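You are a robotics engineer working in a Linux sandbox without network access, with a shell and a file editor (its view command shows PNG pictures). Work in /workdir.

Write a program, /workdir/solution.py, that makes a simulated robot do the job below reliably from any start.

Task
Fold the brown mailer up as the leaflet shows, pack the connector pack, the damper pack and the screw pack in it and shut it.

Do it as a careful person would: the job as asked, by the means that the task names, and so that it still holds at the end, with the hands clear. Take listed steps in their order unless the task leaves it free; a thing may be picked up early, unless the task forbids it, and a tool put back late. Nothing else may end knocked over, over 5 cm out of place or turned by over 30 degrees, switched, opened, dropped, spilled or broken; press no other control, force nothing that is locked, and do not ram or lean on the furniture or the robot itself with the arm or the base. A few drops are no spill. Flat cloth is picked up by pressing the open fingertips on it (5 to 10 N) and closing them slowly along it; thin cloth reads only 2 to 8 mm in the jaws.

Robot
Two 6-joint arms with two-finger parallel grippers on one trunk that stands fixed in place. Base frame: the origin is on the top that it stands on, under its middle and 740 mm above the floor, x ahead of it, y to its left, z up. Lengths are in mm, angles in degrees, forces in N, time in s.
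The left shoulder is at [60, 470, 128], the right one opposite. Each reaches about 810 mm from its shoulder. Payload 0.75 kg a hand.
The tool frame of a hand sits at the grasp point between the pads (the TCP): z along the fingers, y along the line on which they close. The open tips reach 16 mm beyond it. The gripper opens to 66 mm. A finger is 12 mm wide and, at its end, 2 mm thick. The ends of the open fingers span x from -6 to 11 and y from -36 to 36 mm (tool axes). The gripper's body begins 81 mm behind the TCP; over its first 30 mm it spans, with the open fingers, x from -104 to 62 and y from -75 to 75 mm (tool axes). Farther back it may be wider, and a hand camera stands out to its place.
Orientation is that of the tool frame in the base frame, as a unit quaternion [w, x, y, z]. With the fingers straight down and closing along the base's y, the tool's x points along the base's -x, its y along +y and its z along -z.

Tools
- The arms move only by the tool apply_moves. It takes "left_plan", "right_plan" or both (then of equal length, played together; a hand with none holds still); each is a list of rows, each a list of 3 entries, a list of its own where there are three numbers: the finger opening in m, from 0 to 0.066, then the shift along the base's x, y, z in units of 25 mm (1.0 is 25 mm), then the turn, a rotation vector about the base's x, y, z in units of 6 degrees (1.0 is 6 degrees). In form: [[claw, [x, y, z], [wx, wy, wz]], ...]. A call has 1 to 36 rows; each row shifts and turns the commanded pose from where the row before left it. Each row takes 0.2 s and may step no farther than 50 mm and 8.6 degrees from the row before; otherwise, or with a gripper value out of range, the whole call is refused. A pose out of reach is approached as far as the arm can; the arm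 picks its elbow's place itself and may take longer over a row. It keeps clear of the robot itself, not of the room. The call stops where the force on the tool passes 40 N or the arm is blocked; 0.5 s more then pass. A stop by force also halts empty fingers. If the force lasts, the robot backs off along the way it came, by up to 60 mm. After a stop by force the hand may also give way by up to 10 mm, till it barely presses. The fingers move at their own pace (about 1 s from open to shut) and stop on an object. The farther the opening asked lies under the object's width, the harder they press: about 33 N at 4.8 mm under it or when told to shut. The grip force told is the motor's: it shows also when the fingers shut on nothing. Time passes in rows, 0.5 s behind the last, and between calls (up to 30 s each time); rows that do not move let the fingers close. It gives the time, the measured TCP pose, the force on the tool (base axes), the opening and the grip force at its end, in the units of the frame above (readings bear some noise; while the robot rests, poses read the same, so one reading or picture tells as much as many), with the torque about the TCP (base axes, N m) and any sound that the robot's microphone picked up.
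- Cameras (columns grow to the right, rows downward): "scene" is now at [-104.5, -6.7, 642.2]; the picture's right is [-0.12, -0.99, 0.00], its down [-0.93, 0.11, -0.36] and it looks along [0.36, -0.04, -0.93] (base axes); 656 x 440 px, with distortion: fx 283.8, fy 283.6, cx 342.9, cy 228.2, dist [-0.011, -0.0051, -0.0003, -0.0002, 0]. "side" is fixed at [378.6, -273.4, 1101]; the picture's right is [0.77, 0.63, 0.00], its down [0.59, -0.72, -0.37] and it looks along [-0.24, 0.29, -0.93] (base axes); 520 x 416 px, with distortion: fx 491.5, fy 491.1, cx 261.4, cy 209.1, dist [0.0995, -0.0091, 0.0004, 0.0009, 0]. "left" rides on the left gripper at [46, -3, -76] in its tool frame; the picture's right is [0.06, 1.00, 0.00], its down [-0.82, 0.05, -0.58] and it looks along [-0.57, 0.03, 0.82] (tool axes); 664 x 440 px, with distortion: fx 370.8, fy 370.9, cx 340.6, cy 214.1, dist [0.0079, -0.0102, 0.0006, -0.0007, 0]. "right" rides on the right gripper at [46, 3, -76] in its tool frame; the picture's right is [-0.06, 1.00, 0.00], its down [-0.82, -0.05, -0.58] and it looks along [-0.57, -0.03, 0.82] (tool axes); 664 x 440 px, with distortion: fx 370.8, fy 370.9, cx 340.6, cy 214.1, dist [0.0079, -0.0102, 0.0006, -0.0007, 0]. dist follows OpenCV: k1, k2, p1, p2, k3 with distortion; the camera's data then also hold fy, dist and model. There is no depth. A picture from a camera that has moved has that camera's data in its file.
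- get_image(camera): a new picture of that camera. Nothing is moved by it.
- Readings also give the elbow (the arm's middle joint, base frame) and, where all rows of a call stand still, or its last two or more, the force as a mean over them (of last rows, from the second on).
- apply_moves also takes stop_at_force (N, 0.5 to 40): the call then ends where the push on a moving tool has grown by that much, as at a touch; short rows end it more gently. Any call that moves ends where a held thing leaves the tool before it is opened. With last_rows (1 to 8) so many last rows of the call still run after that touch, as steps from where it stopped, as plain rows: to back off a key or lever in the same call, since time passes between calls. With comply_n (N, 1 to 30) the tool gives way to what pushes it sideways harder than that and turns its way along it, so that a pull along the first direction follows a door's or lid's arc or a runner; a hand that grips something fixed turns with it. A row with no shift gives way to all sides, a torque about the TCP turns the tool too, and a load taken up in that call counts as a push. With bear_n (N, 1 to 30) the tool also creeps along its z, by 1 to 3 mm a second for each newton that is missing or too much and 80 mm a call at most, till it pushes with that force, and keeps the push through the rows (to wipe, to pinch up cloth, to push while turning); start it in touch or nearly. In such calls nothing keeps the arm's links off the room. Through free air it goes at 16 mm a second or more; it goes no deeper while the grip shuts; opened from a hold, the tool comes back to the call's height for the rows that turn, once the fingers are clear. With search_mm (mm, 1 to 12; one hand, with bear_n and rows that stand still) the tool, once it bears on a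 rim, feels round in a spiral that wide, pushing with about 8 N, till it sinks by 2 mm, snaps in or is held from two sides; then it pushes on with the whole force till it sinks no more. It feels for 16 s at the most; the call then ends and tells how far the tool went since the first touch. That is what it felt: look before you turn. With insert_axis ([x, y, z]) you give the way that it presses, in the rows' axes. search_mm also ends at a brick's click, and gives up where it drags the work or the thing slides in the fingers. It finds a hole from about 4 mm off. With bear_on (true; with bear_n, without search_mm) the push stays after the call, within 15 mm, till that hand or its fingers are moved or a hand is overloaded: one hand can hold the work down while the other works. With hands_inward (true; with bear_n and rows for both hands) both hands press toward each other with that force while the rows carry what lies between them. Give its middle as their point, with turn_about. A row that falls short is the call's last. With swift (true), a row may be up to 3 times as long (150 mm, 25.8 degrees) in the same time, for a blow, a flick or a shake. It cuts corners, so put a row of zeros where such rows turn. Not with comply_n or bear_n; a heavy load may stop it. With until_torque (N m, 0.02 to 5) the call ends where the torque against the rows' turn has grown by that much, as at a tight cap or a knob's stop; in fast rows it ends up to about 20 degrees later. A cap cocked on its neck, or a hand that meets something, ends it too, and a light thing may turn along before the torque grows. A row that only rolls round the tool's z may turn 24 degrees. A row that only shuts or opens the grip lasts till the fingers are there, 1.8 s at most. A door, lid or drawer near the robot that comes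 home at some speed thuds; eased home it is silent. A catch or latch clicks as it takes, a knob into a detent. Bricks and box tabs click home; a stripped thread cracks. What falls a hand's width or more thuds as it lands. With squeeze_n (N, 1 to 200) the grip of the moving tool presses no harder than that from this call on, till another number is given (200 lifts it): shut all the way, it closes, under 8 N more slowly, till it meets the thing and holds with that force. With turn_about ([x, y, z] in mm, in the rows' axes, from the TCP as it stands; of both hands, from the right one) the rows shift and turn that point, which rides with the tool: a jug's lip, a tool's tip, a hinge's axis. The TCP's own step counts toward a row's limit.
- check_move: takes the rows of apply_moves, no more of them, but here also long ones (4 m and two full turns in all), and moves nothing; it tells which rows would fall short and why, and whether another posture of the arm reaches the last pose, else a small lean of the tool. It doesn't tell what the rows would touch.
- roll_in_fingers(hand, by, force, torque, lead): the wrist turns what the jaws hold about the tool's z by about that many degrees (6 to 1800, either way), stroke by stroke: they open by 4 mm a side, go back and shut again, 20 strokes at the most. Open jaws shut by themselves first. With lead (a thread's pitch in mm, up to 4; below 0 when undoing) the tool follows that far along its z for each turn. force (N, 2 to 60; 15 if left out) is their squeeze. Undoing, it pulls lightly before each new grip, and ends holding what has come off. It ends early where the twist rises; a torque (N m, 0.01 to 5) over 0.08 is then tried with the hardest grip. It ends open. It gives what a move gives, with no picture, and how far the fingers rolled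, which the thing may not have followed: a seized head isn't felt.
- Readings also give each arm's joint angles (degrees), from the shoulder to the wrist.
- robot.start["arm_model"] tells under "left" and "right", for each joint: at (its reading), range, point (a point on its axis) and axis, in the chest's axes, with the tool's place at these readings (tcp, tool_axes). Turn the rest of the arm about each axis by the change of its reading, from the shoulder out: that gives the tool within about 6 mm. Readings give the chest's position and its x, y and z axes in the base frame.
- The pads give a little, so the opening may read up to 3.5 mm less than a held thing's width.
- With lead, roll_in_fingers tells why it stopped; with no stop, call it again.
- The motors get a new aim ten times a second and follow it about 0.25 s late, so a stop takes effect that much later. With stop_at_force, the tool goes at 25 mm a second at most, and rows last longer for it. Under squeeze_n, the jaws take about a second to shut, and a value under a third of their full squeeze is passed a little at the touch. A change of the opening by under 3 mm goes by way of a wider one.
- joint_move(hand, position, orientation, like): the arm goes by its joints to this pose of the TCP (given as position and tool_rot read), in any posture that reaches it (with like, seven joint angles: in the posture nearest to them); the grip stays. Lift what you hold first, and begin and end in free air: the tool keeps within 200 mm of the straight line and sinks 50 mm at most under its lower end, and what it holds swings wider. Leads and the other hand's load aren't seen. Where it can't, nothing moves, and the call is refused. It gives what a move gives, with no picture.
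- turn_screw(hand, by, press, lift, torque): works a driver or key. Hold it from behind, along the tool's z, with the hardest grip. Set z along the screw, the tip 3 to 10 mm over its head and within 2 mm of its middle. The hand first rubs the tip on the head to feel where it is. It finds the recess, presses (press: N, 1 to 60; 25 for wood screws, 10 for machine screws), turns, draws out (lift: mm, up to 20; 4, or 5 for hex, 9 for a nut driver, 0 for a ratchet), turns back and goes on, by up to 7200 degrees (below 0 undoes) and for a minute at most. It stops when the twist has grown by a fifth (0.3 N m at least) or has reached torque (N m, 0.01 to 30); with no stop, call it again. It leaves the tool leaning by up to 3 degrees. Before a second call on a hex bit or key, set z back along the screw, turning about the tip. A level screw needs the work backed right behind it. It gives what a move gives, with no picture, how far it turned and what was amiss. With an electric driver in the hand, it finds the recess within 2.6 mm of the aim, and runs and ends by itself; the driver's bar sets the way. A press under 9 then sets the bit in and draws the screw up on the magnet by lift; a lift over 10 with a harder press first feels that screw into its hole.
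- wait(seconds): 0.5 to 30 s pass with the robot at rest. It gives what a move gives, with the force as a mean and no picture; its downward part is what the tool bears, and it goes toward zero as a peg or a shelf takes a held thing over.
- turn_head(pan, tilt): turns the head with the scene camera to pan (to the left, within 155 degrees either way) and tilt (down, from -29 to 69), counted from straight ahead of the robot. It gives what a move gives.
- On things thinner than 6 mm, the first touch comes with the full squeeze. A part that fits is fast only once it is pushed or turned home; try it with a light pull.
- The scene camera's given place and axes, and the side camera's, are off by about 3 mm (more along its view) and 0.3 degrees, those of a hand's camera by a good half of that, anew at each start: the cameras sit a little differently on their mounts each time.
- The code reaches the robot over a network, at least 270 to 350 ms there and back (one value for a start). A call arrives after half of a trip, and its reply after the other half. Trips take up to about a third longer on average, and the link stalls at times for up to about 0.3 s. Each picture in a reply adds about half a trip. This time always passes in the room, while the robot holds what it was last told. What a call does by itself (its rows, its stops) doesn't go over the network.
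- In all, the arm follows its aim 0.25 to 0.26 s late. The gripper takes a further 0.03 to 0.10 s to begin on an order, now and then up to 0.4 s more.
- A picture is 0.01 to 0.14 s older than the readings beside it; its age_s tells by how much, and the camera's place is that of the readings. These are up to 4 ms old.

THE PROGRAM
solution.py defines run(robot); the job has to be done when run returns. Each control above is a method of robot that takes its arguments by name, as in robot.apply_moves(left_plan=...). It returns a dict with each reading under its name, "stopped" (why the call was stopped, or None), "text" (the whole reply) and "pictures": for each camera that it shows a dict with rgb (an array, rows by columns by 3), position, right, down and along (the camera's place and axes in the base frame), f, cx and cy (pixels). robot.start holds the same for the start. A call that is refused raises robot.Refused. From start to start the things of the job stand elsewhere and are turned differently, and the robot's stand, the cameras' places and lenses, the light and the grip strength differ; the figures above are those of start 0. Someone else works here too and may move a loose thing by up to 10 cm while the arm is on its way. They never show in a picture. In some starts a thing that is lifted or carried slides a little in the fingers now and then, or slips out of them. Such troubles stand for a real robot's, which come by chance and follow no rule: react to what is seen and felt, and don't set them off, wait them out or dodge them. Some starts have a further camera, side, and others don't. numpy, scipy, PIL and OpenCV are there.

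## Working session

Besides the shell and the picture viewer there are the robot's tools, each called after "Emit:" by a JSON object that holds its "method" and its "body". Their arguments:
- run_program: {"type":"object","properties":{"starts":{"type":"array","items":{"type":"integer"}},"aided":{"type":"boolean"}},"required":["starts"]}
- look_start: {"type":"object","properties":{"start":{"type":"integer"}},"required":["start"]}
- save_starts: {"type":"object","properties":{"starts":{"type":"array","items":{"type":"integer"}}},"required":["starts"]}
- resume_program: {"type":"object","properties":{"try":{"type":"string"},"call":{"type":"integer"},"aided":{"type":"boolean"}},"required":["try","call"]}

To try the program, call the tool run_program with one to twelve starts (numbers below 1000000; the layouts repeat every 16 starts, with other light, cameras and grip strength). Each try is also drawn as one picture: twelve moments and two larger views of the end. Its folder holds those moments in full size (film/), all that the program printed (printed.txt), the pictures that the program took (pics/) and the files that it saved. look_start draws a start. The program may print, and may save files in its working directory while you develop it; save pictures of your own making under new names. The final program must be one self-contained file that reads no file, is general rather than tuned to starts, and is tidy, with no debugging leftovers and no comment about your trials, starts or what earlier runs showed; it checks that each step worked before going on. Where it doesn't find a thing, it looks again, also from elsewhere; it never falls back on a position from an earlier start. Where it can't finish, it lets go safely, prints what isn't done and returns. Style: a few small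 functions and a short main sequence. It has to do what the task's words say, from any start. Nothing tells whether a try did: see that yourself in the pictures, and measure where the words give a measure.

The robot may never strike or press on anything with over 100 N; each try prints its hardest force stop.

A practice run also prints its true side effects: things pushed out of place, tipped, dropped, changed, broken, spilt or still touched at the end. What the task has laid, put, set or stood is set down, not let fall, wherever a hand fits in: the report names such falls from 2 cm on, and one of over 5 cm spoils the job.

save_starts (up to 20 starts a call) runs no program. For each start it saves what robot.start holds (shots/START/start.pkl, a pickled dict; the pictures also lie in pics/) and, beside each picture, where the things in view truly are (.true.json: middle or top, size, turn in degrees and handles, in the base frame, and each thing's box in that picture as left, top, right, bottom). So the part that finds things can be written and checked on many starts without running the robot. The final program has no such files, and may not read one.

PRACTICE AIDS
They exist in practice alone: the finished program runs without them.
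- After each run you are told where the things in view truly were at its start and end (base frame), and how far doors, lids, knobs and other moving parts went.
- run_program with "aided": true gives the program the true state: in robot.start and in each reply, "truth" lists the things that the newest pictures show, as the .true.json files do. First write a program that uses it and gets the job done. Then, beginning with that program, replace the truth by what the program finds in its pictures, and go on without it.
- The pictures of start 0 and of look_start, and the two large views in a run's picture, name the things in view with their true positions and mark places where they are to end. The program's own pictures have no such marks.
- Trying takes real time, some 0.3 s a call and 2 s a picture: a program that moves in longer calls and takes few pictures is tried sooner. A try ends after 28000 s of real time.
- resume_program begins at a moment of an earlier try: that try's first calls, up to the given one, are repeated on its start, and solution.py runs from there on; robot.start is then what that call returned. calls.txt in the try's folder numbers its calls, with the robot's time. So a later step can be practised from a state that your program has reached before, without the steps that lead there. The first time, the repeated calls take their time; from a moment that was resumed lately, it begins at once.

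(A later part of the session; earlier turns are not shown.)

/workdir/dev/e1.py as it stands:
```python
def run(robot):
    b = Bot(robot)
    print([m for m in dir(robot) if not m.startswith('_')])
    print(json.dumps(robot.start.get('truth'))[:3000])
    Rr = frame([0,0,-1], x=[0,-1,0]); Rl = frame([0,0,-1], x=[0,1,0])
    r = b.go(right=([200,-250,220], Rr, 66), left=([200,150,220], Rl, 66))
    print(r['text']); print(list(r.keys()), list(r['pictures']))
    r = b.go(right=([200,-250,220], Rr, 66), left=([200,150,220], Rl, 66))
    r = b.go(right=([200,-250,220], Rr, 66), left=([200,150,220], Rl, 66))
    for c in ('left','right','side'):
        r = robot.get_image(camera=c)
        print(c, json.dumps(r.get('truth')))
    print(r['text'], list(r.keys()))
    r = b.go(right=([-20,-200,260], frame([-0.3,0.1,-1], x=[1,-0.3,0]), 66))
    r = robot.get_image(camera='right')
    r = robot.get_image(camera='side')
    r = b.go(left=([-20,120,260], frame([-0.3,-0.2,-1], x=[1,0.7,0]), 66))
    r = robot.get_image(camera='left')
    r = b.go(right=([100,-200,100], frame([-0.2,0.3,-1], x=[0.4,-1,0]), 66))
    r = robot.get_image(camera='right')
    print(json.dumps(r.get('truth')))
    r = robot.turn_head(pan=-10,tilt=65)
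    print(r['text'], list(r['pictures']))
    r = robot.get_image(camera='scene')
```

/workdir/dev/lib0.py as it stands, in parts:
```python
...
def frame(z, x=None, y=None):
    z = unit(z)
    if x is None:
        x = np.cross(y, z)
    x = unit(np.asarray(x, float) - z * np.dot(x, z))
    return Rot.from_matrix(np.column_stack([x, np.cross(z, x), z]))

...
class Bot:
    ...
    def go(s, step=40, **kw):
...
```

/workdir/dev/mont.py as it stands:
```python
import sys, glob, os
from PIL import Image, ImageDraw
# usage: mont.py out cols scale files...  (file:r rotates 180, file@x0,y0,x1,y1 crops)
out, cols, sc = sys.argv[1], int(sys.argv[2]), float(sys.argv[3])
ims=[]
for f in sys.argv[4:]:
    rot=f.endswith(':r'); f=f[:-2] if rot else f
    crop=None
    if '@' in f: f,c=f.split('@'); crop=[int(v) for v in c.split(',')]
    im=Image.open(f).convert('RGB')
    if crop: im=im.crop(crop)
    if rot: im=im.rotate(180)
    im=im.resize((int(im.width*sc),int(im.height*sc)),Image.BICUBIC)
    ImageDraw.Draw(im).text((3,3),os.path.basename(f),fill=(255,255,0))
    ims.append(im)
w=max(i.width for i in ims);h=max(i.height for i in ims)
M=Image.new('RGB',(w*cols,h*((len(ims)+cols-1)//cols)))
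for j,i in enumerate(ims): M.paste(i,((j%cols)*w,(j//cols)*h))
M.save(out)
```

View /workdir/m0.png

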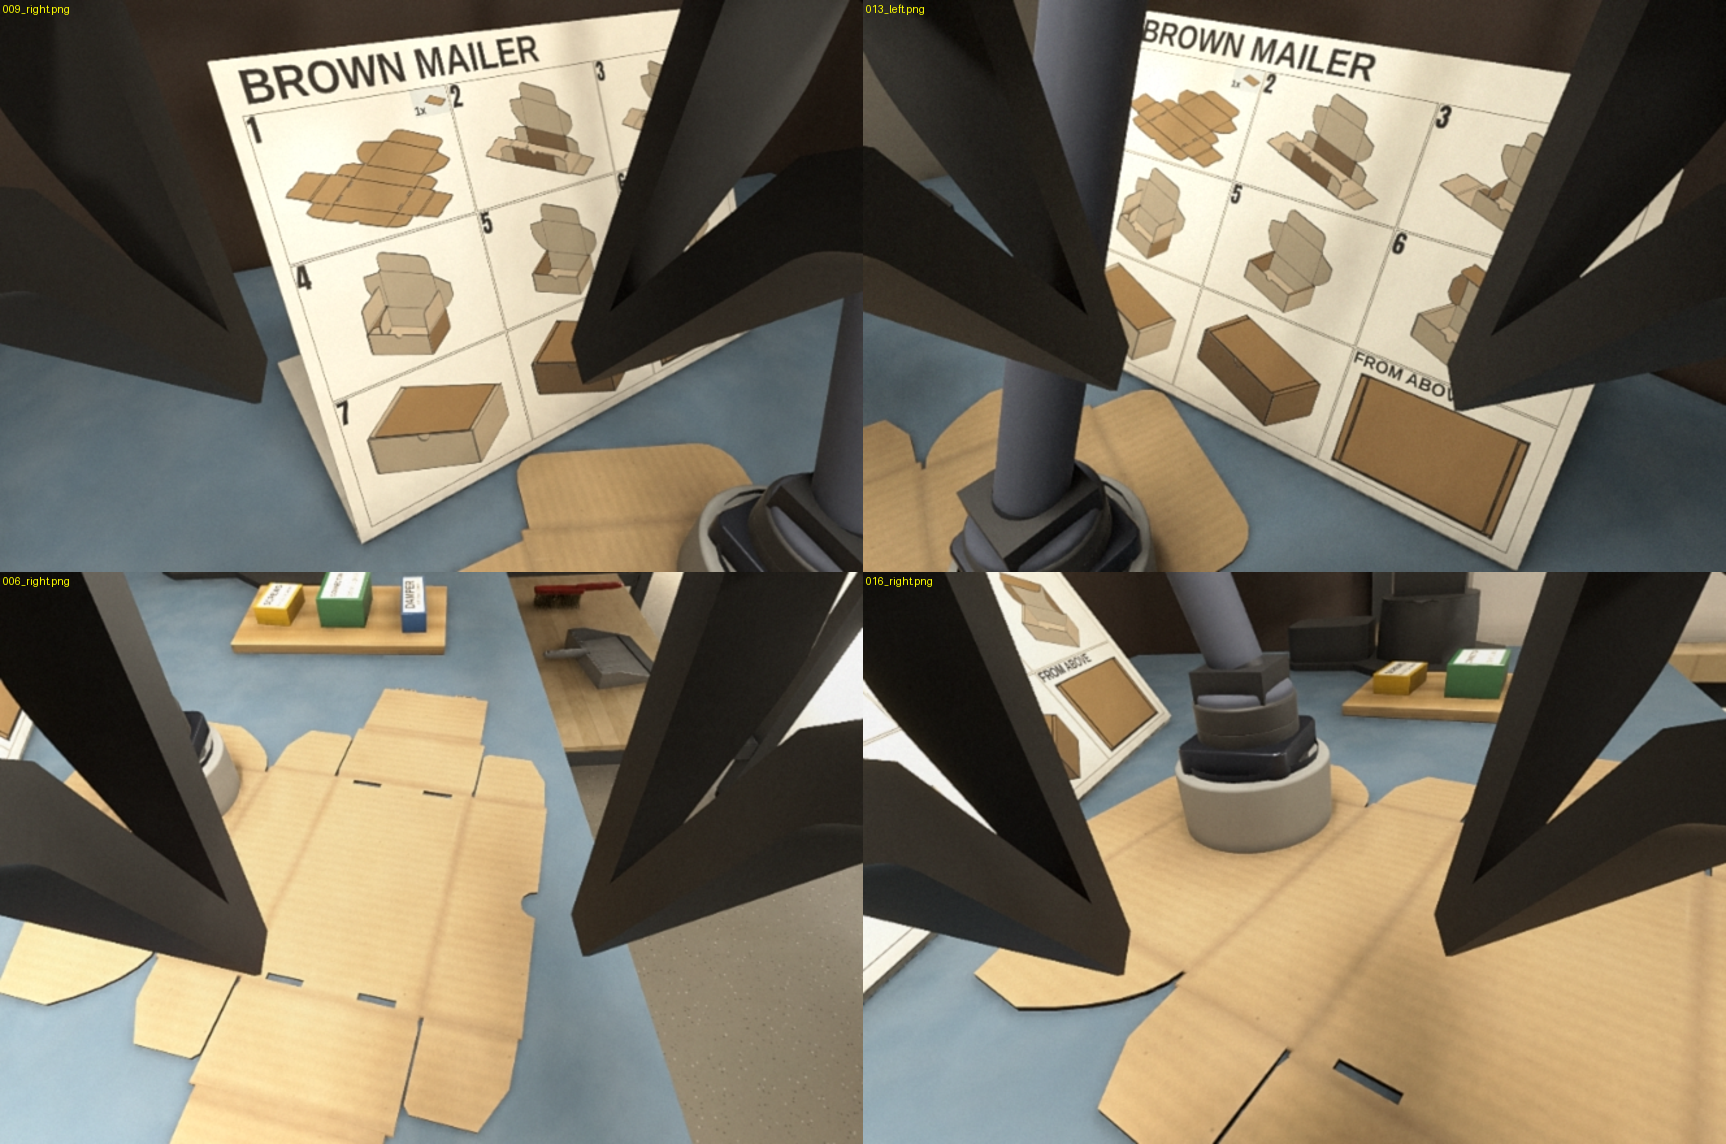

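```bash
cd /workdir; cat > dev/cv0.py <<'EOF'
import numpy as np, cv2, json, pickle, glob
np.set_printoptions(precision=1, suppress=True, linewidth=200)
def load(path):
    d=json.load(open(path[:-4]+'.json')); d={k:(np.array(v,float) if isinstance(v,list) else v) for k,v in d.items()}
    d['rgb']=cv2.imread(path)[:,:,::-1].copy(); return d
def proj(c,P):
    P=np.asarray(P,float); d=P-c['position']
    z=d@c['along']; x=d@c['right']/z; y=d@c['down']/z
    k1,k2,p1,p2,k3=c['dist']; r=x*x+y*y; f=1+k1*r+k2*r*r+k3*r**3
    return np.stack([c['f']*(x*f+2*p1*x*y+p2*(r+2*x*x))+c['cx'], c['fy']*(y*f+p1*(r+2*y*y)+2*p2*x*y)+c['cy']],-1)
def rays(c,uv):
    K=np.array([[c['f'],0,c['cx']],[0,c['fy'],c['cy']],[0,0,1]])
    n=cv2.undistortPoints(np.asarray(uv,float).reshape(-1,1,2),K,np.array(c['dist'],float)).reshape(-1,2)
    return n[:,:1]*c['right']+n[:,1:]*c['down']+c['along']
def onz(c,uv,z):
    d=rays(c,uv); return c['position']+d*((z-c['position'][2])/d[:,2:])
def truth(i):
    seen={}
    for f in glob.glob('/workdir/shots/%d/pics/*.true.json'%i):
        for t in json.load(open(f))['things']: seen[t['name'].replace('brown mailer ','')]=t
    return seen
def start(i): return pickle.load(open('/workdir/shots/%d/start.pkl'%i,'rb'))
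EOF
cat > dev/t1.py <<'EOF'
from cv0 import *
# box frame: X to the front, Y along the length (left of the robot)
acc={}; ims=[]
for i in range(16):
    T=truth(i); m=T['brown mailer']; c=np.array(m['centre'][:2]); a=np.radians(m['yaw']-90)
    k='left inner wall' if 'left inner wall' in T else 'right inner wall'
    d=(np.array(T[k]['handles'][0][:2])-c)*(-1 if k[0]=='l' else 1); a=np.arctan2(d[1],d[0])-np.pi/2
    R=np.array([[np.cos(a),-np.sin(a)],[np.sin(a),np.cos(a)]])
    for n,t in T.items():
        if 'moves' in t: acc.setdefault(n,[]).append([(np.array(p[:2])-c)@R for p in [t['pivot'],t['centre']]+t.get('handles',[])])
    cam=start(i)['pictures']['scene']
    X,Y=np.meshgrid(np.arange(150,-330,-.5),np.arange(260,-260,-.5),indexing='ij')
    P=np.concatenate([np.stack([X,Y],-1)@R.T+c,np.full(X.shape+(1,),3.)],-1)
    uv=proj(cam,P).astype(np.float32)
    im=cv2.remap(cam['rgb'],uv[...,0],uv[...,1],cv2.INTER_CUBIC).astype(np.float32); ims.append(im)
    # table edge
    X,Y=np.meshgrid(np.arange(200,450,1.),[-380,-330,-280,200,380],indexing='ij')
    uv=proj(cam,np.stack([X,Y,0*X],-1)).astype(np.float32); e=cv2.remap(cam['rgb'],uv[...,0],uv[...,1],1).astype(int)
    blue=e[...,2]>e[...,0]+5
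    print(i,c,np.degrees(a).round(1),'edge',[200+np.nonzero(blue[:,j])[0].max() if blue[:,j].any() else None for j in range(5)])
for n,v in acc.items(): print(n,len(v),np.mean(v,0).round(1).tolist())
g=lambda im: np.clip((im[...,0]-im[...,2])/(im.sum(-1)+30)*8,-0,1).astype(np.float32)
ref=g(np.median(ims,0)); out=[]
for im in ims:
    W=np.eye(2,3,dtype=np.float32)
    mask=cv2.dilate((ref>.8).astype(np.uint8),np.ones((41,41)))
    _,W=cv2.findTransformECC(ref,g(im),W,cv2.MOTION_AFFINE,(3,50,1e-5),mask,5)
    print(W.round(3).tolist())
    out.append(cv2.warpAffine(im,W,im.shape[1::-1],flags=cv2.WARP_INVERSE_MAP|1))
M=np.median(out,0).clip(0,255).astype(np.uint8); np.save('blank_med.npy',M)
M=M.copy()
for x in range(-300,150,50): cv2.line(M,(0,(150-x)*2),(12,(150-x)*2),(255,255,0)); cv2.putText(M,str(x),(14,(150-x)*2),0,.4,(255,255,0))
cv2.imwrite('../m0.png',M[:,:,::-1])
EOF
cd dev; python3 t1.py | cut -c1-200 | grep -v '^\[\['
```

```text
0 [172. -87.] -24.1 edge [np.int64(337), np.int64(338), np.int64(337), np.int64(336), np.int64(333)]
1 [180. -43.] -24.1 edge [np.int64(334), np.int64(334), np.int64(334), np.int64(336), np.int64(334)]
2 [168. -78.] 28.2 edge [np.int64(341), np.int64(341), np.int64(341), np.int64(341), np.int64(338)]
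3 [179. -29.] -11.9 edge [np.int64(341), np.int64(341), np.int64(341), np.int64(340), np.int64(337)]
4 [181. -98.] 20.0 edge [np.int64(336), np.int64(336), np.int64(337), np.int64(337), np.int64(336)]
5 [ 152. -108.] -20.2 edge [np.int64(336), np.int64(335), np.int64(336), np.int64(334), np.int64(331)]
6 [165. -93.] -15.3 edge [np.int64(332), np.int64(331), np.int64(332), np.int64(334), np.int64(332)]
7 [183. -49.] 7.0 edge [np.int64(337), np.int64(338), np.int64(339), np.int64(342), np.int64(341)]
8 [175. -41.] 23.3 edge [np.int64(340), np.int64(340), np.int64(340), np.int64(342), np.int64(339)]
9 [175. -96.] -26.1 edge [np.int64(333), np.int64(333), np.int64(334), np.int64(334), np.int64(333)]
10 [165. -93.] -35.1 edge [np.int64(335), np.int64(335), np.int64(335), np.int64(336), np.int64(333)]
11 [179. -80.] 20.3 edge [np.int64(345), np.int64(344), np.int64(345), np.int64(344), np.int64(342)]
12 [174. -61.] -23.6 edge [np.int64(333), np.int64(333), np.int64(334), np.int64(334), np.int64(332)]
13 [181. -66.] 19.2 edge [np.int64(335), np.int64(335), np.int64(335), np.int64(334), np.int64(331)]
14 [169. -53.] 19.4 edge [np.int64(283), np.int64(334), np.int64(334), np.int64(334), np.int64(331)]
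15 [198. -43.] 27.8 edge [np.int64(377), np.int64(374), np.int64(377), np.int64(377), np.int64(377)]
left front ear 16 [[91.3, -95.0], [89.3, -121.3], [85.2, -141.9]]
left inner wall 15 [[-0.2, -168.2], [-0.1, -199.2], [-0.0, -222.5]]
left wall top 15 [[-0.0, -161.4], [-0.1, -164.9]]
front wall 7 [[59.2, 0.0], [90.3, -0.0]]
left outer wall 13 [[-0.1, -98.2], [-0.1, -130.1]]
right inner wall 10 [[-0.2, 168.1], [-0.1, 199.3], [-0.1, 222.4]]
right wall top 8 [[0.0, 161.3], [0.0, 164.7]]
right outer wall 6 [[0.0, 98.3], [-0.4, 129.9]]
right back ear 5 [[-91.4, 94.5], [-89.4, 120.9], [-85.6, 141.6]]
right lid wing 3 [[-177.9, 86.5], [-180.6, 110.2], [-192.7, 132.5]]
right front ear 7 [[91.0, 95.0], [89.1, 121.3], [85.1, 141.9]]
left back ear 6 [[-91.2, -94.7], [-89.1, -120.9], [-85.3, -141.9]]
left lid wing 2 [[-178.2, -87.0], [-180.4, -110.2], [-192.6, -133.2]]
back wall 1 [[-59.5, -0.3], [-91.1, 0.3]]
```

View /workdir/m0.png

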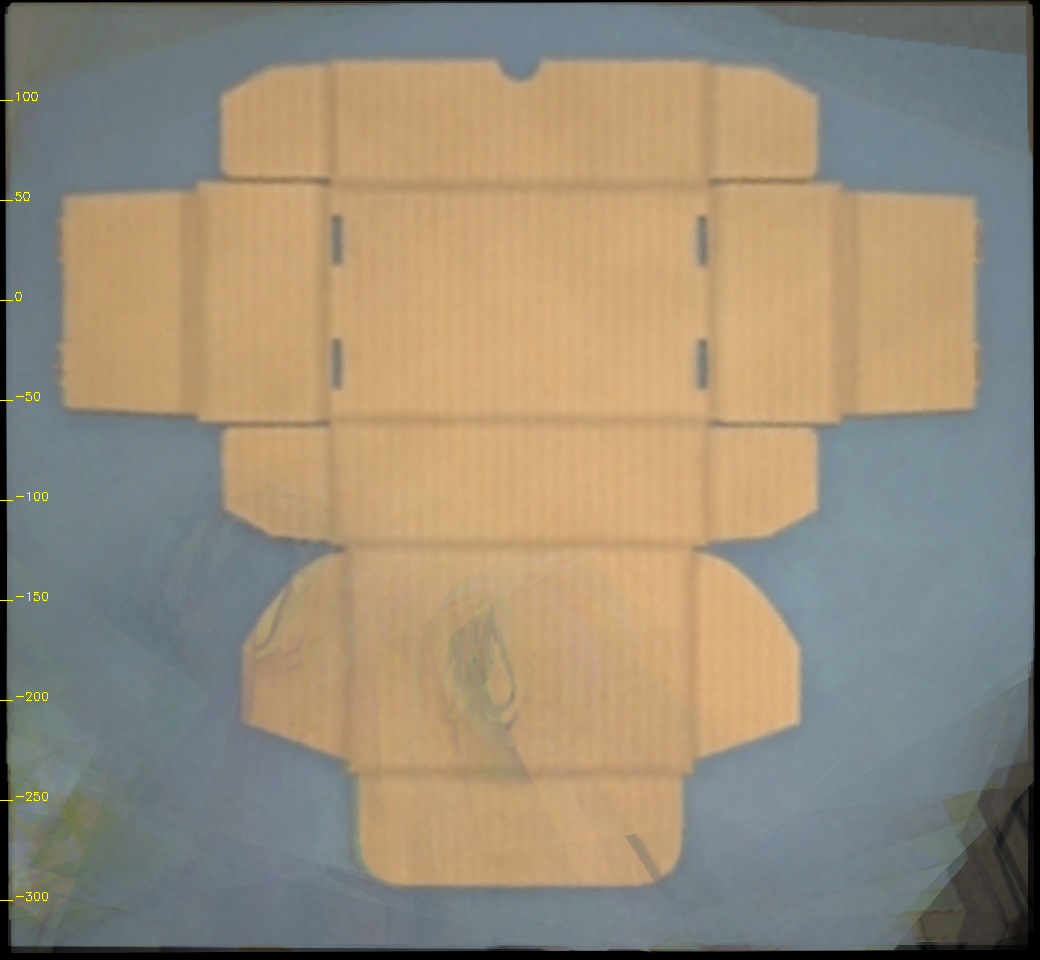

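```bash
cd /workdir; cat >> dev/lib0.py <<'EOF'

def tr(r, full=False):
    T = {t['name'].replace('brown mailer ', ''): t for t in r.get('truth', [])}
    m = T.get('brown mailer')
    ab = lambda n: ''.join(w[0] for w in n.split()) if ' ' in n else n
    print('   TRUE', m and (m['centre'], m['yaw'] - 90, m['tilt']), ' '.join('%s=%.0f' % (ab(n), t['now']) for n, t in sorted(T.items()) if 'now' in t))
    return T
EOF
cat > dev/e2.py <<'EOF'
def run(robot):
    b = Bot(robot)
    T = tr(robot.start); m = T['brown mailer']; c = np.array(m['centre']); c[2] = 0; a = m['yaw'] - 90
    W = lambda p, c, a: c + Rot.from_euler('z', a, degrees=True).apply(p)
    Rr = frame([0,0.35,-1], x=[0,1,0]); Rl = frame([0,-0.35,-1], x=[0,-1,0])
    Rr = frame([0,0.35,-1], x=[0,-1,0]); Rl = frame([0,-0.35,-1], x=[0,1,0])
    r = b.go(right=(W([0,-130,200],c,a), Rr, 0), left=(W([0,130,200],c,a), Rl, 0))
    for z in (50, 30, 26, 22, 18, 14, 10, 6):
        r = b.go(right=(W([0,-130,z],c,a), Rr, 0), left=(W([0,130,z],c,a), Rl, 0))
    tr(r)
    robot.get_image(camera='right'); robot.get_image(camera='side')
    c1 = np.array([270,0,0.])
    for k in np.linspace(0,1,7)[1:]:
        cc = c + (c1-c)*k; aa = a*(1-k)
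        r = b.go(step=8, right=(W([0,-130,z],cc,aa), Rr, 0), left=(W([0,130,z],cc,aa), Rl, 0))
        print(cc, aa); tr(r)
    tr(robot.get_image(camera='side'))
    robot.get_image(camera='right');robot.get_image(camera='left')
EOF
cat dev/lib0.py dev/e2.py > solution.py
```

```text
(no output)
```

Emit:
{"method": "run_program", "body": {"starts": [6], "aided": true}}

```text
start 6: the program ran to its end; ended at 25 s after 20 calls; force stops 2, the hardest at 46 N; side effects: spares box right side is still touched; spares box left side is still touched; picture: runs/003_start6/film.png
truly, at the start (base frame, mm): brown mailer middle [165.0, -93.0, 2.0], turned 75.0 degrees; connector pack middle [130.0, 284.0, 28.0], turned 84.0 degrees; brown mailer inside top [161.0, -92.0, 3.0], turned 75.0 degrees; damper pack middle [209.0, 277.0, 23.0], turned 89.0 degrees; screw pack middle [52.0, 291.0, 22.0], turned 79.0 degrees; parts board middle [127.0, 284.0, 6.0], turned 85.0 degrees; brown mailer left front ear middle [219.0, -234.0, 2.0], turned to -0.0 degrees (shut 90.0, open 0.0); brown mailer left inner wall middle [112.0, -285.0, 2.0], turned to 0.0 degrees (shut 90.0, open 0.0); brown mailer left wall top middle [121.0, -252.0, 2.0], turned to 0.0 degrees (shut 90.0, open 0.0); brown mailer left outer wall middle [130.0, -219.0, 2.0], turned to -0.0 degrees (shut 90.0, open 0.0); brown mailer right inner wall middle [218.0, 99.0, 2.0], turned to 0.0 degrees (shut 90.0, open 0.0); brown mailer front wall middle [252.0, -117.0, 2.0], turned to 0.0 degrees (shut 90.0, open 0.0); brown mailer right wall top middle [209.0, 66.0, 2.0], turned to 0.0 degrees (shut 90.0, open 0.0)
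truly, at the end (base frame, mm): brown mailer middle [242.0, -24.0, 2.0], turned 84.0 degrees; connector pack middle [131.0, 287.0, 28.0], turned 85.0 degrees; brown mailer inside top [238.0, -24.0, 3.0], turned 84.0 degrees; damper pack middle [210.0, 282.0, 23.0], turned 90.0 degrees; screw pack middle [52.0, 292.0, 22.0], turned 80.0 degrees; brown mailer right outer wall middle [256.0, 105.0, 2.0], turned to -0.0 degrees (shut 90.0, open 0.0); brown mailer left outer wall middle [228.0, -153.0, 2.0], turned to -0.0 degrees (shut 90.0, open 0.0); brown mailer right wall top middle [260.0, 140.0, 2.0], turned to 0.4 degrees (shut 90.0, open 0.0); brown mailer left wall top middle [225.0, -188.0, 2.0], turned to 0.7 degrees (shut 90.0, open 0.0); brown mailer right inner wall middle [263.0, 174.0, 2.0], turned to 0.3 degrees (shut 90.0, open 0.0); brown mailer left front ear middle [318.0, -154.0, 2.0], turned to 0.0 degrees (shut 90.0, open 0.0); brown mailer left inner wall middle [221.0, -222.0, 2.0], turned to -0.0 degrees (shut 90.0, open 0.0); brown mailer right front ear middle [344.0, 87.0, 2.0], turned to 0.0 degrees (shut 90.0, open 0.0); brown mailer right back ear middle [166.0, 106.0, 2.0], turned to 0.0 degrees (shut 90.0, open 0.0); brown mailer left back ear middle [141.0, -135.0, 2.0], turned to 0.0 degrees (shut 90.0, open 0.0); brown mailer front wall middle [332.0, -34.0, 2.0], turned to 0.1 degrees (shut 90.0, open 0.0)
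truly, parts that move: brown mailer left front ear turns from 90 (shut) to 0 (open) degrees: -0 at the start, -0 to -0 on the way, 0 at the end; brown mailer left inner wall turns from 90 (shut) to 0 (open) degrees: 0 at the start, 0 to 0 on the way, -0 at the end; brown mailer left wall top turns from 90 (shut) to 0 (open) degrees: 0 at the start, 0 to 0.9 on the way, 0.7 at the end; brown mailer left outer wall turns from 90 (shut) to 0 (open) degrees: -0 at the start, -0 to -0 on the way, -0 at the end; brown mailer right inner wall turns from 90 (shut) to 0 (open) degrees: 0 at the start, 0 to 0.3 on the way, 0.3 at the end; brown mailer front wall turns from 90 (shut) to 0 (open) degrees: 0 at the start, 0 to 0.1 on the way, 0.1 at the end; brown mailer right wall top turns from 90 (shut) to 0 (open) degrees: 0 at the start, 0 to 0.5 on the way, 0.4 at the end; brown mailer right outer wall turns from 90 (shut) to 0 (open) degrees: -0 at the start, -0 to -0 on the way, -0 at the end
 the commanded pose is now the measured one
[182.5 -77.5   0. ] -12.5
   TRUE ([169.0, -89.0, 2.0], -15.0, 0) fw=0 lbe=0 lfe=0 liw=-0 low=-0 lwt=1 rbe=0 rfe=0 riw=-0 row=-0 rwt=0
t 16.9 left cmd [222.6  66.    6. ] err [-13.  -19.2  14.3] rot [-1.4 -0.1 -0.9] F [-0.6, -4.1, 2.9] q [66.9, 18.0, 0.0, 110.7, 15.0, 33.2, -35.2] None
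t 16.9 right cmd [ 177.4 -190.     6. ] err [-21.4 -10.7  14.4] rot [ 1.3 -0.1  0.9] F [-2.7, -3.1, 3.3] q [64.1, -6.8, 0.0, 145.5, 22.6, 24.4, -46.2] None
[200. -62.   0.] -10.000000000000002
   TRUE ([180.0, -79.0, 2.0], -14.0, 0) fw=0 lbe=0 lfe=0 liw=-0 low=-0 lwt=1 rbe=0 rfe=0 riw=-0 row=-0 rwt=0
t 18.6 left cmd [234.5  82.4   6. ] err [-12.8 -19.3  14.3] rot [-1.2  0.1 -0.9] F [-0.3, -4.0, 2.3] q [64.2, 16.6, 0.0, 113.0, 16.8, 33.1, -39.4] None
t 18.6 right cmd [ 200.5 -175.4    6. ] err [-22.2 -10.2  14.5] rot [1.4 0.  0.7] F [-3.5, -2.8, 3.8] q [60.8, -2.8, 0.0, 140.9, 23.9, 25.8, -50.2] None
[217.5 -46.5   0. ] -7.5
   TRUE ([195.0, -65.0, 2.0], -12.0, 0) fw=0 lbe=0 lfe=0 liw=-0 low=-0 lwt=1 rbe=0 rfe=0 riw=-0 row=-0 rwt=0
t 20.2 left cmd [246.3  98.5   6. ] err [-12.3 -19.1  14.2] rot [-1.3  0.1 -0.8] F [0.6, -2.8, 2.0] q [61.3, 15.3, 0.0, 115.1, 18.6, 33.0, -43.7] None
t 20.2 right cmd [ 223.7 -160.5    6. ] err [-22.2  -9.7  14.4] rot [1.4 0.  0.9] F [-3.7, -3.4, 4.9] q [58.1, 1.1, 0.0, 135.9, 24.4, 27.6, -53.1] None
[235. -31.   0.] -5.000000000000001
   TRUE ([211.0, -50.0, 2.0], -10.0, 0) fw=0 lbe=0 lfe=0 liw=-0 low=0 lwt=1 rbe=0 rfe=0 riw=-0 row=-0 rwt=0
t 21.9 left cmd [258.2 114.4   6. ] err [-12.5 -19.   14.3] rot [-1.3 -0.1 -0.8] F [0.3, -2.1, 1.9] q [58.4, 14.1, 0.0, 117.0, 20.3, 33.0, -48.0] None
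t 21.9 right cmd [ 246.8 -145.4    6. ] err [-22.3  -9.6  14.3] rot [1.4 0.2 0.8] F [-3.0, -3.9, 5.6] q [55.8, 5.1, 0.0, 130.6, 24.5, 29.5, -54.8] None
[252.5 -15.5   0. ] -2.500000000000001
   TRUE ([227.0, -36.0, 2.0], -8.0, 0) fw=0 lbe=0 lfe=0 liw=-0 low=0 lwt=1 rbe=0 rfe=0 riw=-0 row=-0 rwt=0
t 23.5 left cmd [270. 130.   6.] err [-12.  -19.5  14.2] rot [-1.4  0.  -0.8] F [1.1, -2.9, 0.7] q [55.4, 13.3, 0.0, 118.3, 22.0, 33.3, -52.3] None
t 23.5 right cmd [ 270. -130.    6.] err [-22.4 -10.1  14.3] rot [1.5 0.3 0.6] F [-2.8, -3.9, 4.0] q [53.9, 8.9, 0.0, 125.1, 24.2, 31.6, -55.9] None
[270.   0.   0.] -0.0
   TRUE ([242.0, -24.0, 2.0], -6.0, 0) fw=0 lbe=0 lfe=0 liw=-0 low=0 lwt=1 rbe=0 rfe=0 riw=0 row=-0 rwt=0
   TRUE ([242.0, -24.0, 2.0], -6.0, 0) fw=0 lbe=0 lfe=0 liw=-0 low=-0 lwt=1 rbe=0 rfe=0 riw=0 row=-0 rwt=0
```

```bash
cd /workdir; D=$(ls -d runs/* | tail -1); sed 's/ q \[.*\]//' $D/printed.txt; python3 dev/mont.py m0.png 3 1 $(ls $D/pics/*.png | grep -v 000_)
```

```text
   TRUE ([165.0, -93.0, 2.0], -15.0, 0) fw=0 lfe=-0 liw=0 low=-0 lwt=0 riw=0 rwt=0
t 3.3 left cmd [198.6  32.6 200. ] err [-0.7  4.4 -4.5] rot [ 0.6  0.5 -0.1] F [-0.9, 3.1, 0.1] None
t 3.3 right cmd [ 131.4 -218.6  200. ] err [ 0.3 -2.5 -0.5] rot [-0.3  0.3 -0.3] F [-0.8, -1.4, -0.7] None
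t 5.0 left cmd [198.6  32.6  50. ] err [-0.5  1.7  3.3] rot [-0.2  0.2 -0.2] F [0.4, -0.8, 1.6] None
t 5.0 right cmd [ 131.4 -218.6   50. ] err [0.8 0.2 4.7] rot [ 0.6 -0.   0.1] F [-1.0, 0.2, 1.5] None
t 6.0 left cmd [198.6  32.6  30. ] err [-0.3  1.4  2.6] rot [-0.2  0.3 -0.2] F [0.0, -0.5, 1.7] None
t 6.0 right cmd [ 131.4 -218.6   30. ] err [ 1.2 -0.1  4.8] rot [ 0.6 -0.   0.2] F [0.4, 1.3, 1.1] None
t 7.0 left cmd [198.6  32.6  26. ] err [-0.4  1.   2.1] rot [-0.3  0.2 -0.1] F [0.7, -0.9, 1.1] None
t 7.0 right cmd [ 131.4 -218.6   26. ] err [1.6 0.4 5. ] rot [ 0.7  0.1 -0.1] F [-0.1, 0.7, 1.7] None
t 8.1 left cmd [198.6  32.6  22. ] err [-0.5  1.4  2.8] rot [-0.2  0.3 -0.2] F [0.4, -0.8, 1.4] None
t 8.1 right cmd [ 131.4 -218.6   22. ] err [1.7 0.5 5.3] rot [ 0.8 -0.  -0. ] F [0.0, -0.1, 1.8] None
t 9.3 left cmd [198.6  32.6  18. ] err [-0.3  1.1  2.6] rot [-0.3  0.2 -0.1] F [0.4, -0.1, 1.9] None
t 9.3 right cmd [ 131.4 -218.6   18. ] err [1.6 0.2 4.7] rot [ 0.7  0.1 -0.1] F [-0.1, -0.2, 1.6] None
t 10.3 left cmd [198.6  32.6  14. ] err [-0.3  0.6  6.2] rot [-0.7  0.2 -0.1] F [-0.3, 4.1, 11.1] None
t 10.3 right cmd [ 131.4 -218.6   14. ] err [1.6 0.2 6.5] rot [0.8 0.1 0. ] F [-0.3, -6.2, 12.3] None
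t 11.6 left cmd [198.6  32.6  10. ] err [-0.2  0.6 10.3] rot [-0.7  0.1 -0.1] F [-0.8, 3.0, 5.7] stopped in row 1 (right hand): the force on the tool passed its limit at 46 N (the readings are from after the stop); the commanded pose is now the measured one
t 11.6 right cmd [ 131.4 -218.6   10. ] err [ 0.7  0.4 10.6] rot [1.2 0.  0. ] F [0.2, -0.5, 4.7] stopped in row 1 (right hand): the force on the tool passed its limit at 46 N (the readings are from after the stop); the commanded pose is now the measured one
t 12.7 left cmd [198.6  32.6   6. ] err [-0.  -0.2 14.4] rot [-0.9  0.2 -0. ] F [-1.3, 2.7, 4.2] None
t 12.7 right cmd [ 131.4 -218.6    6. ] err [ 0.9  1.  14.3] rot [ 1.3 -0.1  0.1] F [-2.4, -10.8, 15.7] None
   TRUE ([165.0, -94.0, 2.0], -16.0, 0) fw=0 lbe=0 lfe=0 liw=-0 low=-0 lwt=1 rbe=0 rfe=0 riw=0 row=-0 rwt=0
t 15.3 left cmd [210.6  49.4   6. ] err [ -8.6 -13.3  14.4] rot [-1.2 -0.2 -0.2] F [-0.2, 1.3, 2.4] stopped in row 4 (right hand): the force on the tool passed its limit at 40 N (the readings are from after the stop); the commanded pose is now the measured one
t 15.3 right cmd [ 154.4 -204.4    6. ] err [-17.5  -8.1  14.4] rot [1.5 0.  0.4] F [1.0, 1.4, 2.7] stopped in row 4 (right hand): the force on the tool passed its limit at 40 N (the readings are from after the stop); the commanded pose is now the measured one
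[182.5 -77.5   0. ] -12.5
   TRUE ([169.0, -89.0, 2.0], -15.0, 0) fw=0 lbe=0 lfe=0 liw=-0 low=-0 lwt=1 rbe=0 rfe=0 riw=-0 row=-0 rwt=0
t 16.9 left cmd [222.6  66.    6. ] err [-13.  -19.2  14.3] rot [-1.4 -0.1 -0.9] F [-0.6, -4.1, 2.9] None
t 16.9 right cmd [ 177.4 -190.     6. ] err [-21.4 -10.7  14.4] rot [ 1.3 -0.1  0.9] F [-2.7, -3.1, 3.3] None
[200. -62.   0.] -10.000000000000002
   TRUE ([180.0, -79.0, 2.0], -14.0, 0) fw=0 lbe=0 lfe=0 liw=-0 low=-0 lwt=1 rbe=0 rfe=0 riw=-0 row=-0 rwt=0
t 18.6 left cmd [234.5  82.4   6. ] err [-12.8 -19.3  14.3] rot [-1.2  0.1 -0.9] F [-0.3, -4.0, 2.3] None
t 18.6 right cmd [ 200.5 -175.4    6. ] err [-22.2 -10.2  14.5] rot [1.4 0.  0.7] F [-3.5, -2.8, 3.8] None
[217.5 -46.5   0. ] -7.5
   TRUE ([195.0, -65.0, 2.0], -12.0, 0) fw=0 lbe=0 lfe=0 liw=-0 low=-0 lwt=1 rbe=0 rfe=0 riw=-0 row=-0 rwt=0
t 20.2 left cmd [246.3  98.5   6. ] err [-12.3 -19.1  14.2] rot [-1.3  0.1 -0.8] F [0.6, -2.8, 2.0] None
t 20.2 right cmd [ 223.7 -160.5    6. ] err [-22.2  -9.7  14.4] rot [1.4 0.  0.9] F [-3.7, -3.4, 4.9] None
[235. -31.   0.] -5.000000000000001
   TRUE ([211.0, -50.0, 2.0], -10.0, 0) fw=0 lbe=0 lfe=0 liw=-0 low=0 lwt=1 rbe=0 rfe=0 riw=-0 row=-0 rwt=0
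t 21.9 left cmd [258.2 114.4   6. ] err [-12.5 -19.   14.3] rot [-1.3 -0.1 -0.8] F [0.3, -2.1, 1.9] None
t 21.9 right cmd [ 246.8 -145.4    6. ] err [-22.3  -9.6  14.3] rot [1.4 0.2 0.8] F [-3.0, -3.9, 5.6] None
[252.5 -15.5   0. ] -2.500000000000001
   TRUE ([227.0, -36.0, 2.0], -8.0, 0) fw=0 lbe=0 lfe=0 liw=-0 low=0 lwt=1 rbe=0 rfe=0 riw=-0 row=-0 rwt=0
t 23.5 left cmd [270. 130.   6.] err [-12.  -19.5  14.2] rot [-1.4  0.  -0.8] F [1.1, -2.9, 0.7] None
t 23.5 right cmd [ 270. -130.    6.] err [-22.4 -10.1  14.3] rot [1.5 0.3 0.6] F [-2.8, -3.9, 4.0] None
[270.   0.   0.] -0.0
   TRUE ([242.0, -24.0, 2.0], -6.0, 0) fw=0 lbe=0 lfe=0 liw=-0 low=0 lwt=1 rbe=0 rfe=0 riw=0 row=-0 rwt=0
   TRUE ([242.0, -24.0, 2.0], -6.0, 0) fw=0 lbe=0 lfe=0 liw=-0 low=-0 lwt=1 rbe=0 rfe=0 riw=0 row=-0 rwt=0
```

View /workdir/m0.png

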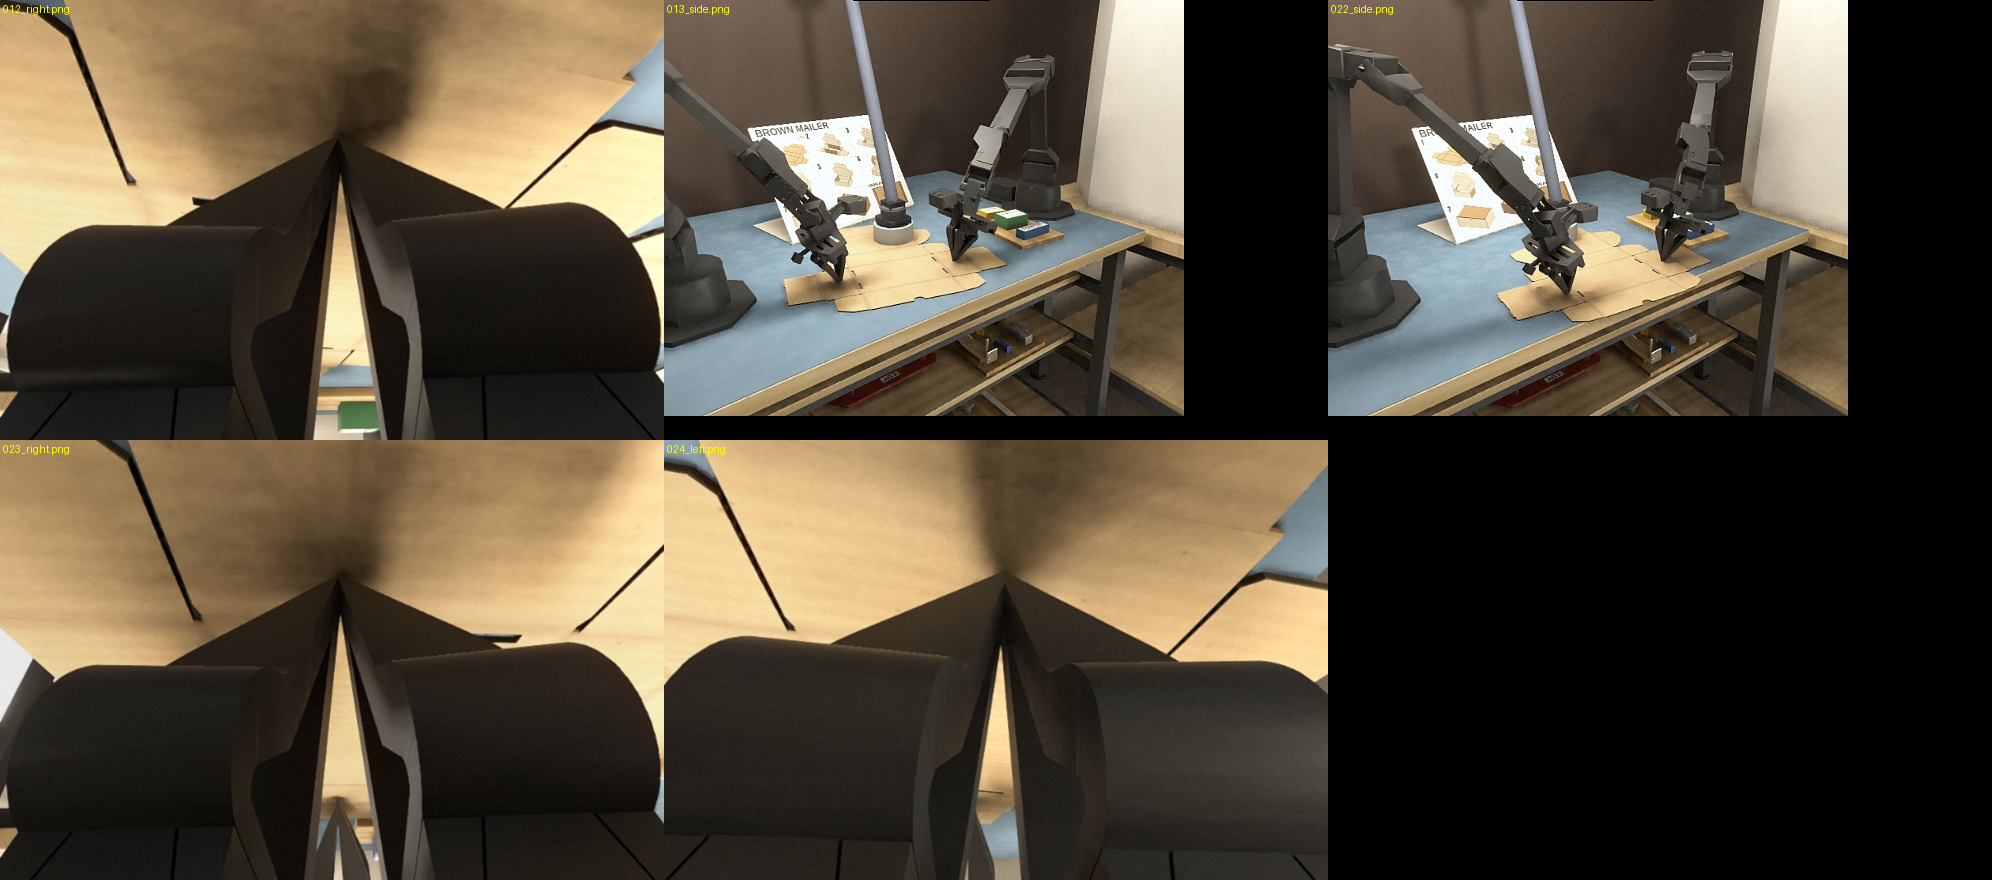

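```bash
cd /workdir; cat > dev/lib0.py <<'EOF'
import numpy as np, json, pickle, cv2
from scipy.spatial.transform import Rotation as Rot
np.set_printoptions(precision=1, suppress=True, linewidth=200)
_log = open('log.txt', 'w')
def log(*a):
    print(*a, file=_log, flush=True)
A = lambda *v: np.array(v, float)
def unit(v):
    v = np.asarray(v, float)
    return v / np.linalg.norm(v)
def frame(z, x=None, y=None):
    z = unit(z)
    if x is None:
        x = np.cross(y, z)
    x = unit(np.asarray(x, float) - z * np.dot(x, z))
    return Rot.from_matrix(np.column_stack([x, np.cross(z, x), z]))
def quat(q):
    return Rot.from_quat([q[1], q[2], q[3], q[0]])
def cs(a): return np.cos(np.radians(a))
def sn(a): return np.sin(np.radians(a))
def aim(az, pitch, roll=0):
    """fingers point to azimuth az, pitch below level; roll 0: jaws close level, the bulky side (-x) up/ahead"""
    z = A(cs(az) * cs(pitch), sn(az) * cs(pitch), -sn(pitch))
    return frame(z, y=A(-sn(az), cs(az), 0)) * Rot.from_euler('z', roll, degrees=True)
TT = {}
def tr(r, show=True):
    T = {}
    for t in r.get('truth', []):
        n = t['name'].replace('brown mailer ', '').replace('left', 'R').replace('right', 'L')
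        T[''.join(w[0] for w in n.split()) if ' ' in n else n] = t
    m = T.get('bm'); TT.update(T)
    if show: log('   TRUE', m and (m['centre'], m['yaw'] - 90, m['tilt']), ' '.join('%s=%.0f' % (n, t['now']) for n, t in sorted(T.items()) if 'now' in t and abs(t['now']) > .9))
    return T
class Bot:
    def __init__(s, robot):
        s.r = robot
        s.last = robot.start
        if 'left_position' not in s.last: s.last = robot.wait(seconds=0.5)
        s.cmd = {h: [s.pos(h), s.rot(h), s.last[h + '_finger_gap']] for h in ('left', 'right')}
    def pos(s, h): return np.array(s.last[h + '_position'], float)
    def rot(s, h): return quat(s.last[h + '_tool_rot'])
    def tip(s, h, off=(0, 0, 16)): return s.pos(h) + s.rot(h).apply(off)
    def ctip(s, h, off=(0, 0, 16)): return s.cmd[h][0] + s.cmd[h][1].apply(off)
    def F(s, h): return np.array(s.last[h + '_wrist_force'], float)
    def pic(s, *cams):
        for c in cams: r = s.r.get_image(camera=c)
        return r['pictures'][c]
    def by(s, step=40, **kw):
        for h in ('left', 'right'):
            if h in kw: kw[h] = (s.ctip(h) + kw[h], s.cmd[h][1], s.cmd[h][2])
        return s.go(step, **kw)
    def go(s, step=40, hold=0, quiet=False, **kw):
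        """goal: (tip point, rot, gap[, tool offset]) or a list of such"""
        goals = {h: kw.pop(h) for h in ('left', 'right') if h in kw}
        goals = {h: g if isinstance(g, list) else [g] for h, g in goals.items()}
        plans = {h + '_plan': [] for h in goals}
        for k in range(max(map(len, goals.values()))):
            n = 1; G = {}
            for h in goals:
                g = goals[h][min(k, len(goals[h]) - 1)]
                off = A(*g[3]) if len(g) > 3 else A(0, 0, 16)
                G[h] = (s.ctip(h, off), A(*g[0]), s.cmd[h][1], (g[1] * s.cmd[h][1].inv()).as_rotvec(), g[2], off)
                n = max(n, int(np.ceil(np.linalg.norm(G[h][1] - G[h][0]) / step)), int(np.ceil(np.degrees(np.linalg.norm(G[h][3])) / 8)))
            for h, (p0, p1, R0, w, g, off) in G.items():
                for i in range(1, n + 1):
                    R = Rot.from_rotvec(w * i / n) * R0; p = p0 + (p1 - p0) * i / n - R.apply(off); c = s.cmd[h]
                    plans[h + '_plan'].append([max(0, min(g, 66)) / 1000, list((p - c[0]) / 25), list(np.degrees((R * c[1].inv()).as_rotvec()) / 6)])
                    s.cmd[h] = [p, R, g]
        for v in plans.values(): v += [[v[-1][0], [0, 0, 0], [0, 0, 0]]] * hold
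        N = len(next(iter(plans.values())))
        for i in range(0, N, 36):
            s.last = s.r.apply_moves(**{k: v[i:i + 36] for k, v in plans.items()}, **kw)
            if s.last['stopped']: break
        for h in goals:
            if not quiet or s.last['stopped']: log('t%.1f' % s.last['clock'], h[0], 'tip', s.tip(h, G[h][5]), 'err', s.pos(h) - s.cmd[h][0], 'r%.1f' % np.degrees((s.rot(h) * s.cmd[h][1].inv()).magnitude()), 'F', s.F(h), 'g', s.last[h + '_finger_gap'])
        extra = [l for l in s.last['text'].split('\n') if not l.startswith(('clock', 'left_', 'right_', 'chest', 'head', 'left joints', 'right joints'))]
        if extra: log('   !!', extra)
        if s.last['stopped']:
            for h in goals: s.cmd[h][:2] = s.pos(h), s.rot(h)
        tr(s.last, not quiet)
        return s.last
EOF
cat > dev/e3.py <<'EOF'
def run(robot):
    b = Bot(robot)
    m = tr(robot.start)['bm']; c = np.array(m['centre']); c[2] = 0; a = m['yaw'] - 90
    W = lambda p, c, a: c + Rot.from_euler('z', a, degrees=True).apply(p)
    Rr = aim(90, 70); Rl = aim(-90, 70)
    b.go(right=(W([0,-130,180],c,a), Rr, 0), left=(W([0,70,180],c,a), Rl, 0))
    b.pic('right', 'left')
    b.go(right=(W([0,-130,15],c,a), Rr, 0), left=(W([0,70,15],c,a), Rl, 0))
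    b.by(1.5, right=A(0,0,-25), stop_at_force=6)
    b.by(1.5, left=A(0,0,-25), stop_at_force=6)
    zr, zl = b.tip('right')[2], b.tip('left')[2]
    b.by(right=A(0,0,0), left=A(0,0,0), hold=3)
    b.by(right=A(0,0,-1.5), left=A(0,0,-1.5), hold=3)
    b.by(right=A(0,0,-1.5), left=A(0,0,-1.5), hold=3)
    b.by(right=A(0,0,0), left=A(0,0,0), hold=20)
    c1 = np.array([240,-30,0.])
    b.go(8, right=(W([0,-130,zr-3],c1,0), Rr, 0), left=(W([0,70,zl-3],c1,0), Rl, 0), hold=3)
    m = TT['bm']; c = np.array(m['centre']); c[2] = 0; a = m['yaw'] - 90
    b.by(right=A(0,-60,90))
    R = aim(90, 50, 90); off = (0, 34 * -np.sign(R.apply([0,1,0])[2]), 16)
    b.go(right=(W([0,-245,60],c,a), R, 66, off))
    log(b.last['right_joint angles'])
    b.go(right=(W([0,-245,15],c,a), R, 66, off))
    b.go(1.5, right=(W([0,-245,-15],c,a), R, 66, off), stop_at_force=6)
    z = b.tip('right', off)[2]
    b.pic('right', 'side')
    for y in range(-240, -205, 4):
        b.go(2, right=(W([0,y,z-1],c,a), R, 66, off), hold=2)
        if b.last['stopped']: break
    b.pic('right', 'side')
EOF
cat > dev/show.sh <<'EOF'
#!/bin/bash
# show.sh [cols] [scale] [pattern]
cd /workdir; D=$(ls -dt runs/* | head -1); echo $D; cat $D/log.txt | cut -c1-250; python3 dev/mont.py m0.png ${1:-3} ${2:-0.8} $(ls $D/pics/*.png | grep -v /000_ | grep "${3:-.}")
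EOF
chmod +x dev/show.sh; cat dev/lib0.py dev/e3.py > solution.py
```

```text
(no output)
```

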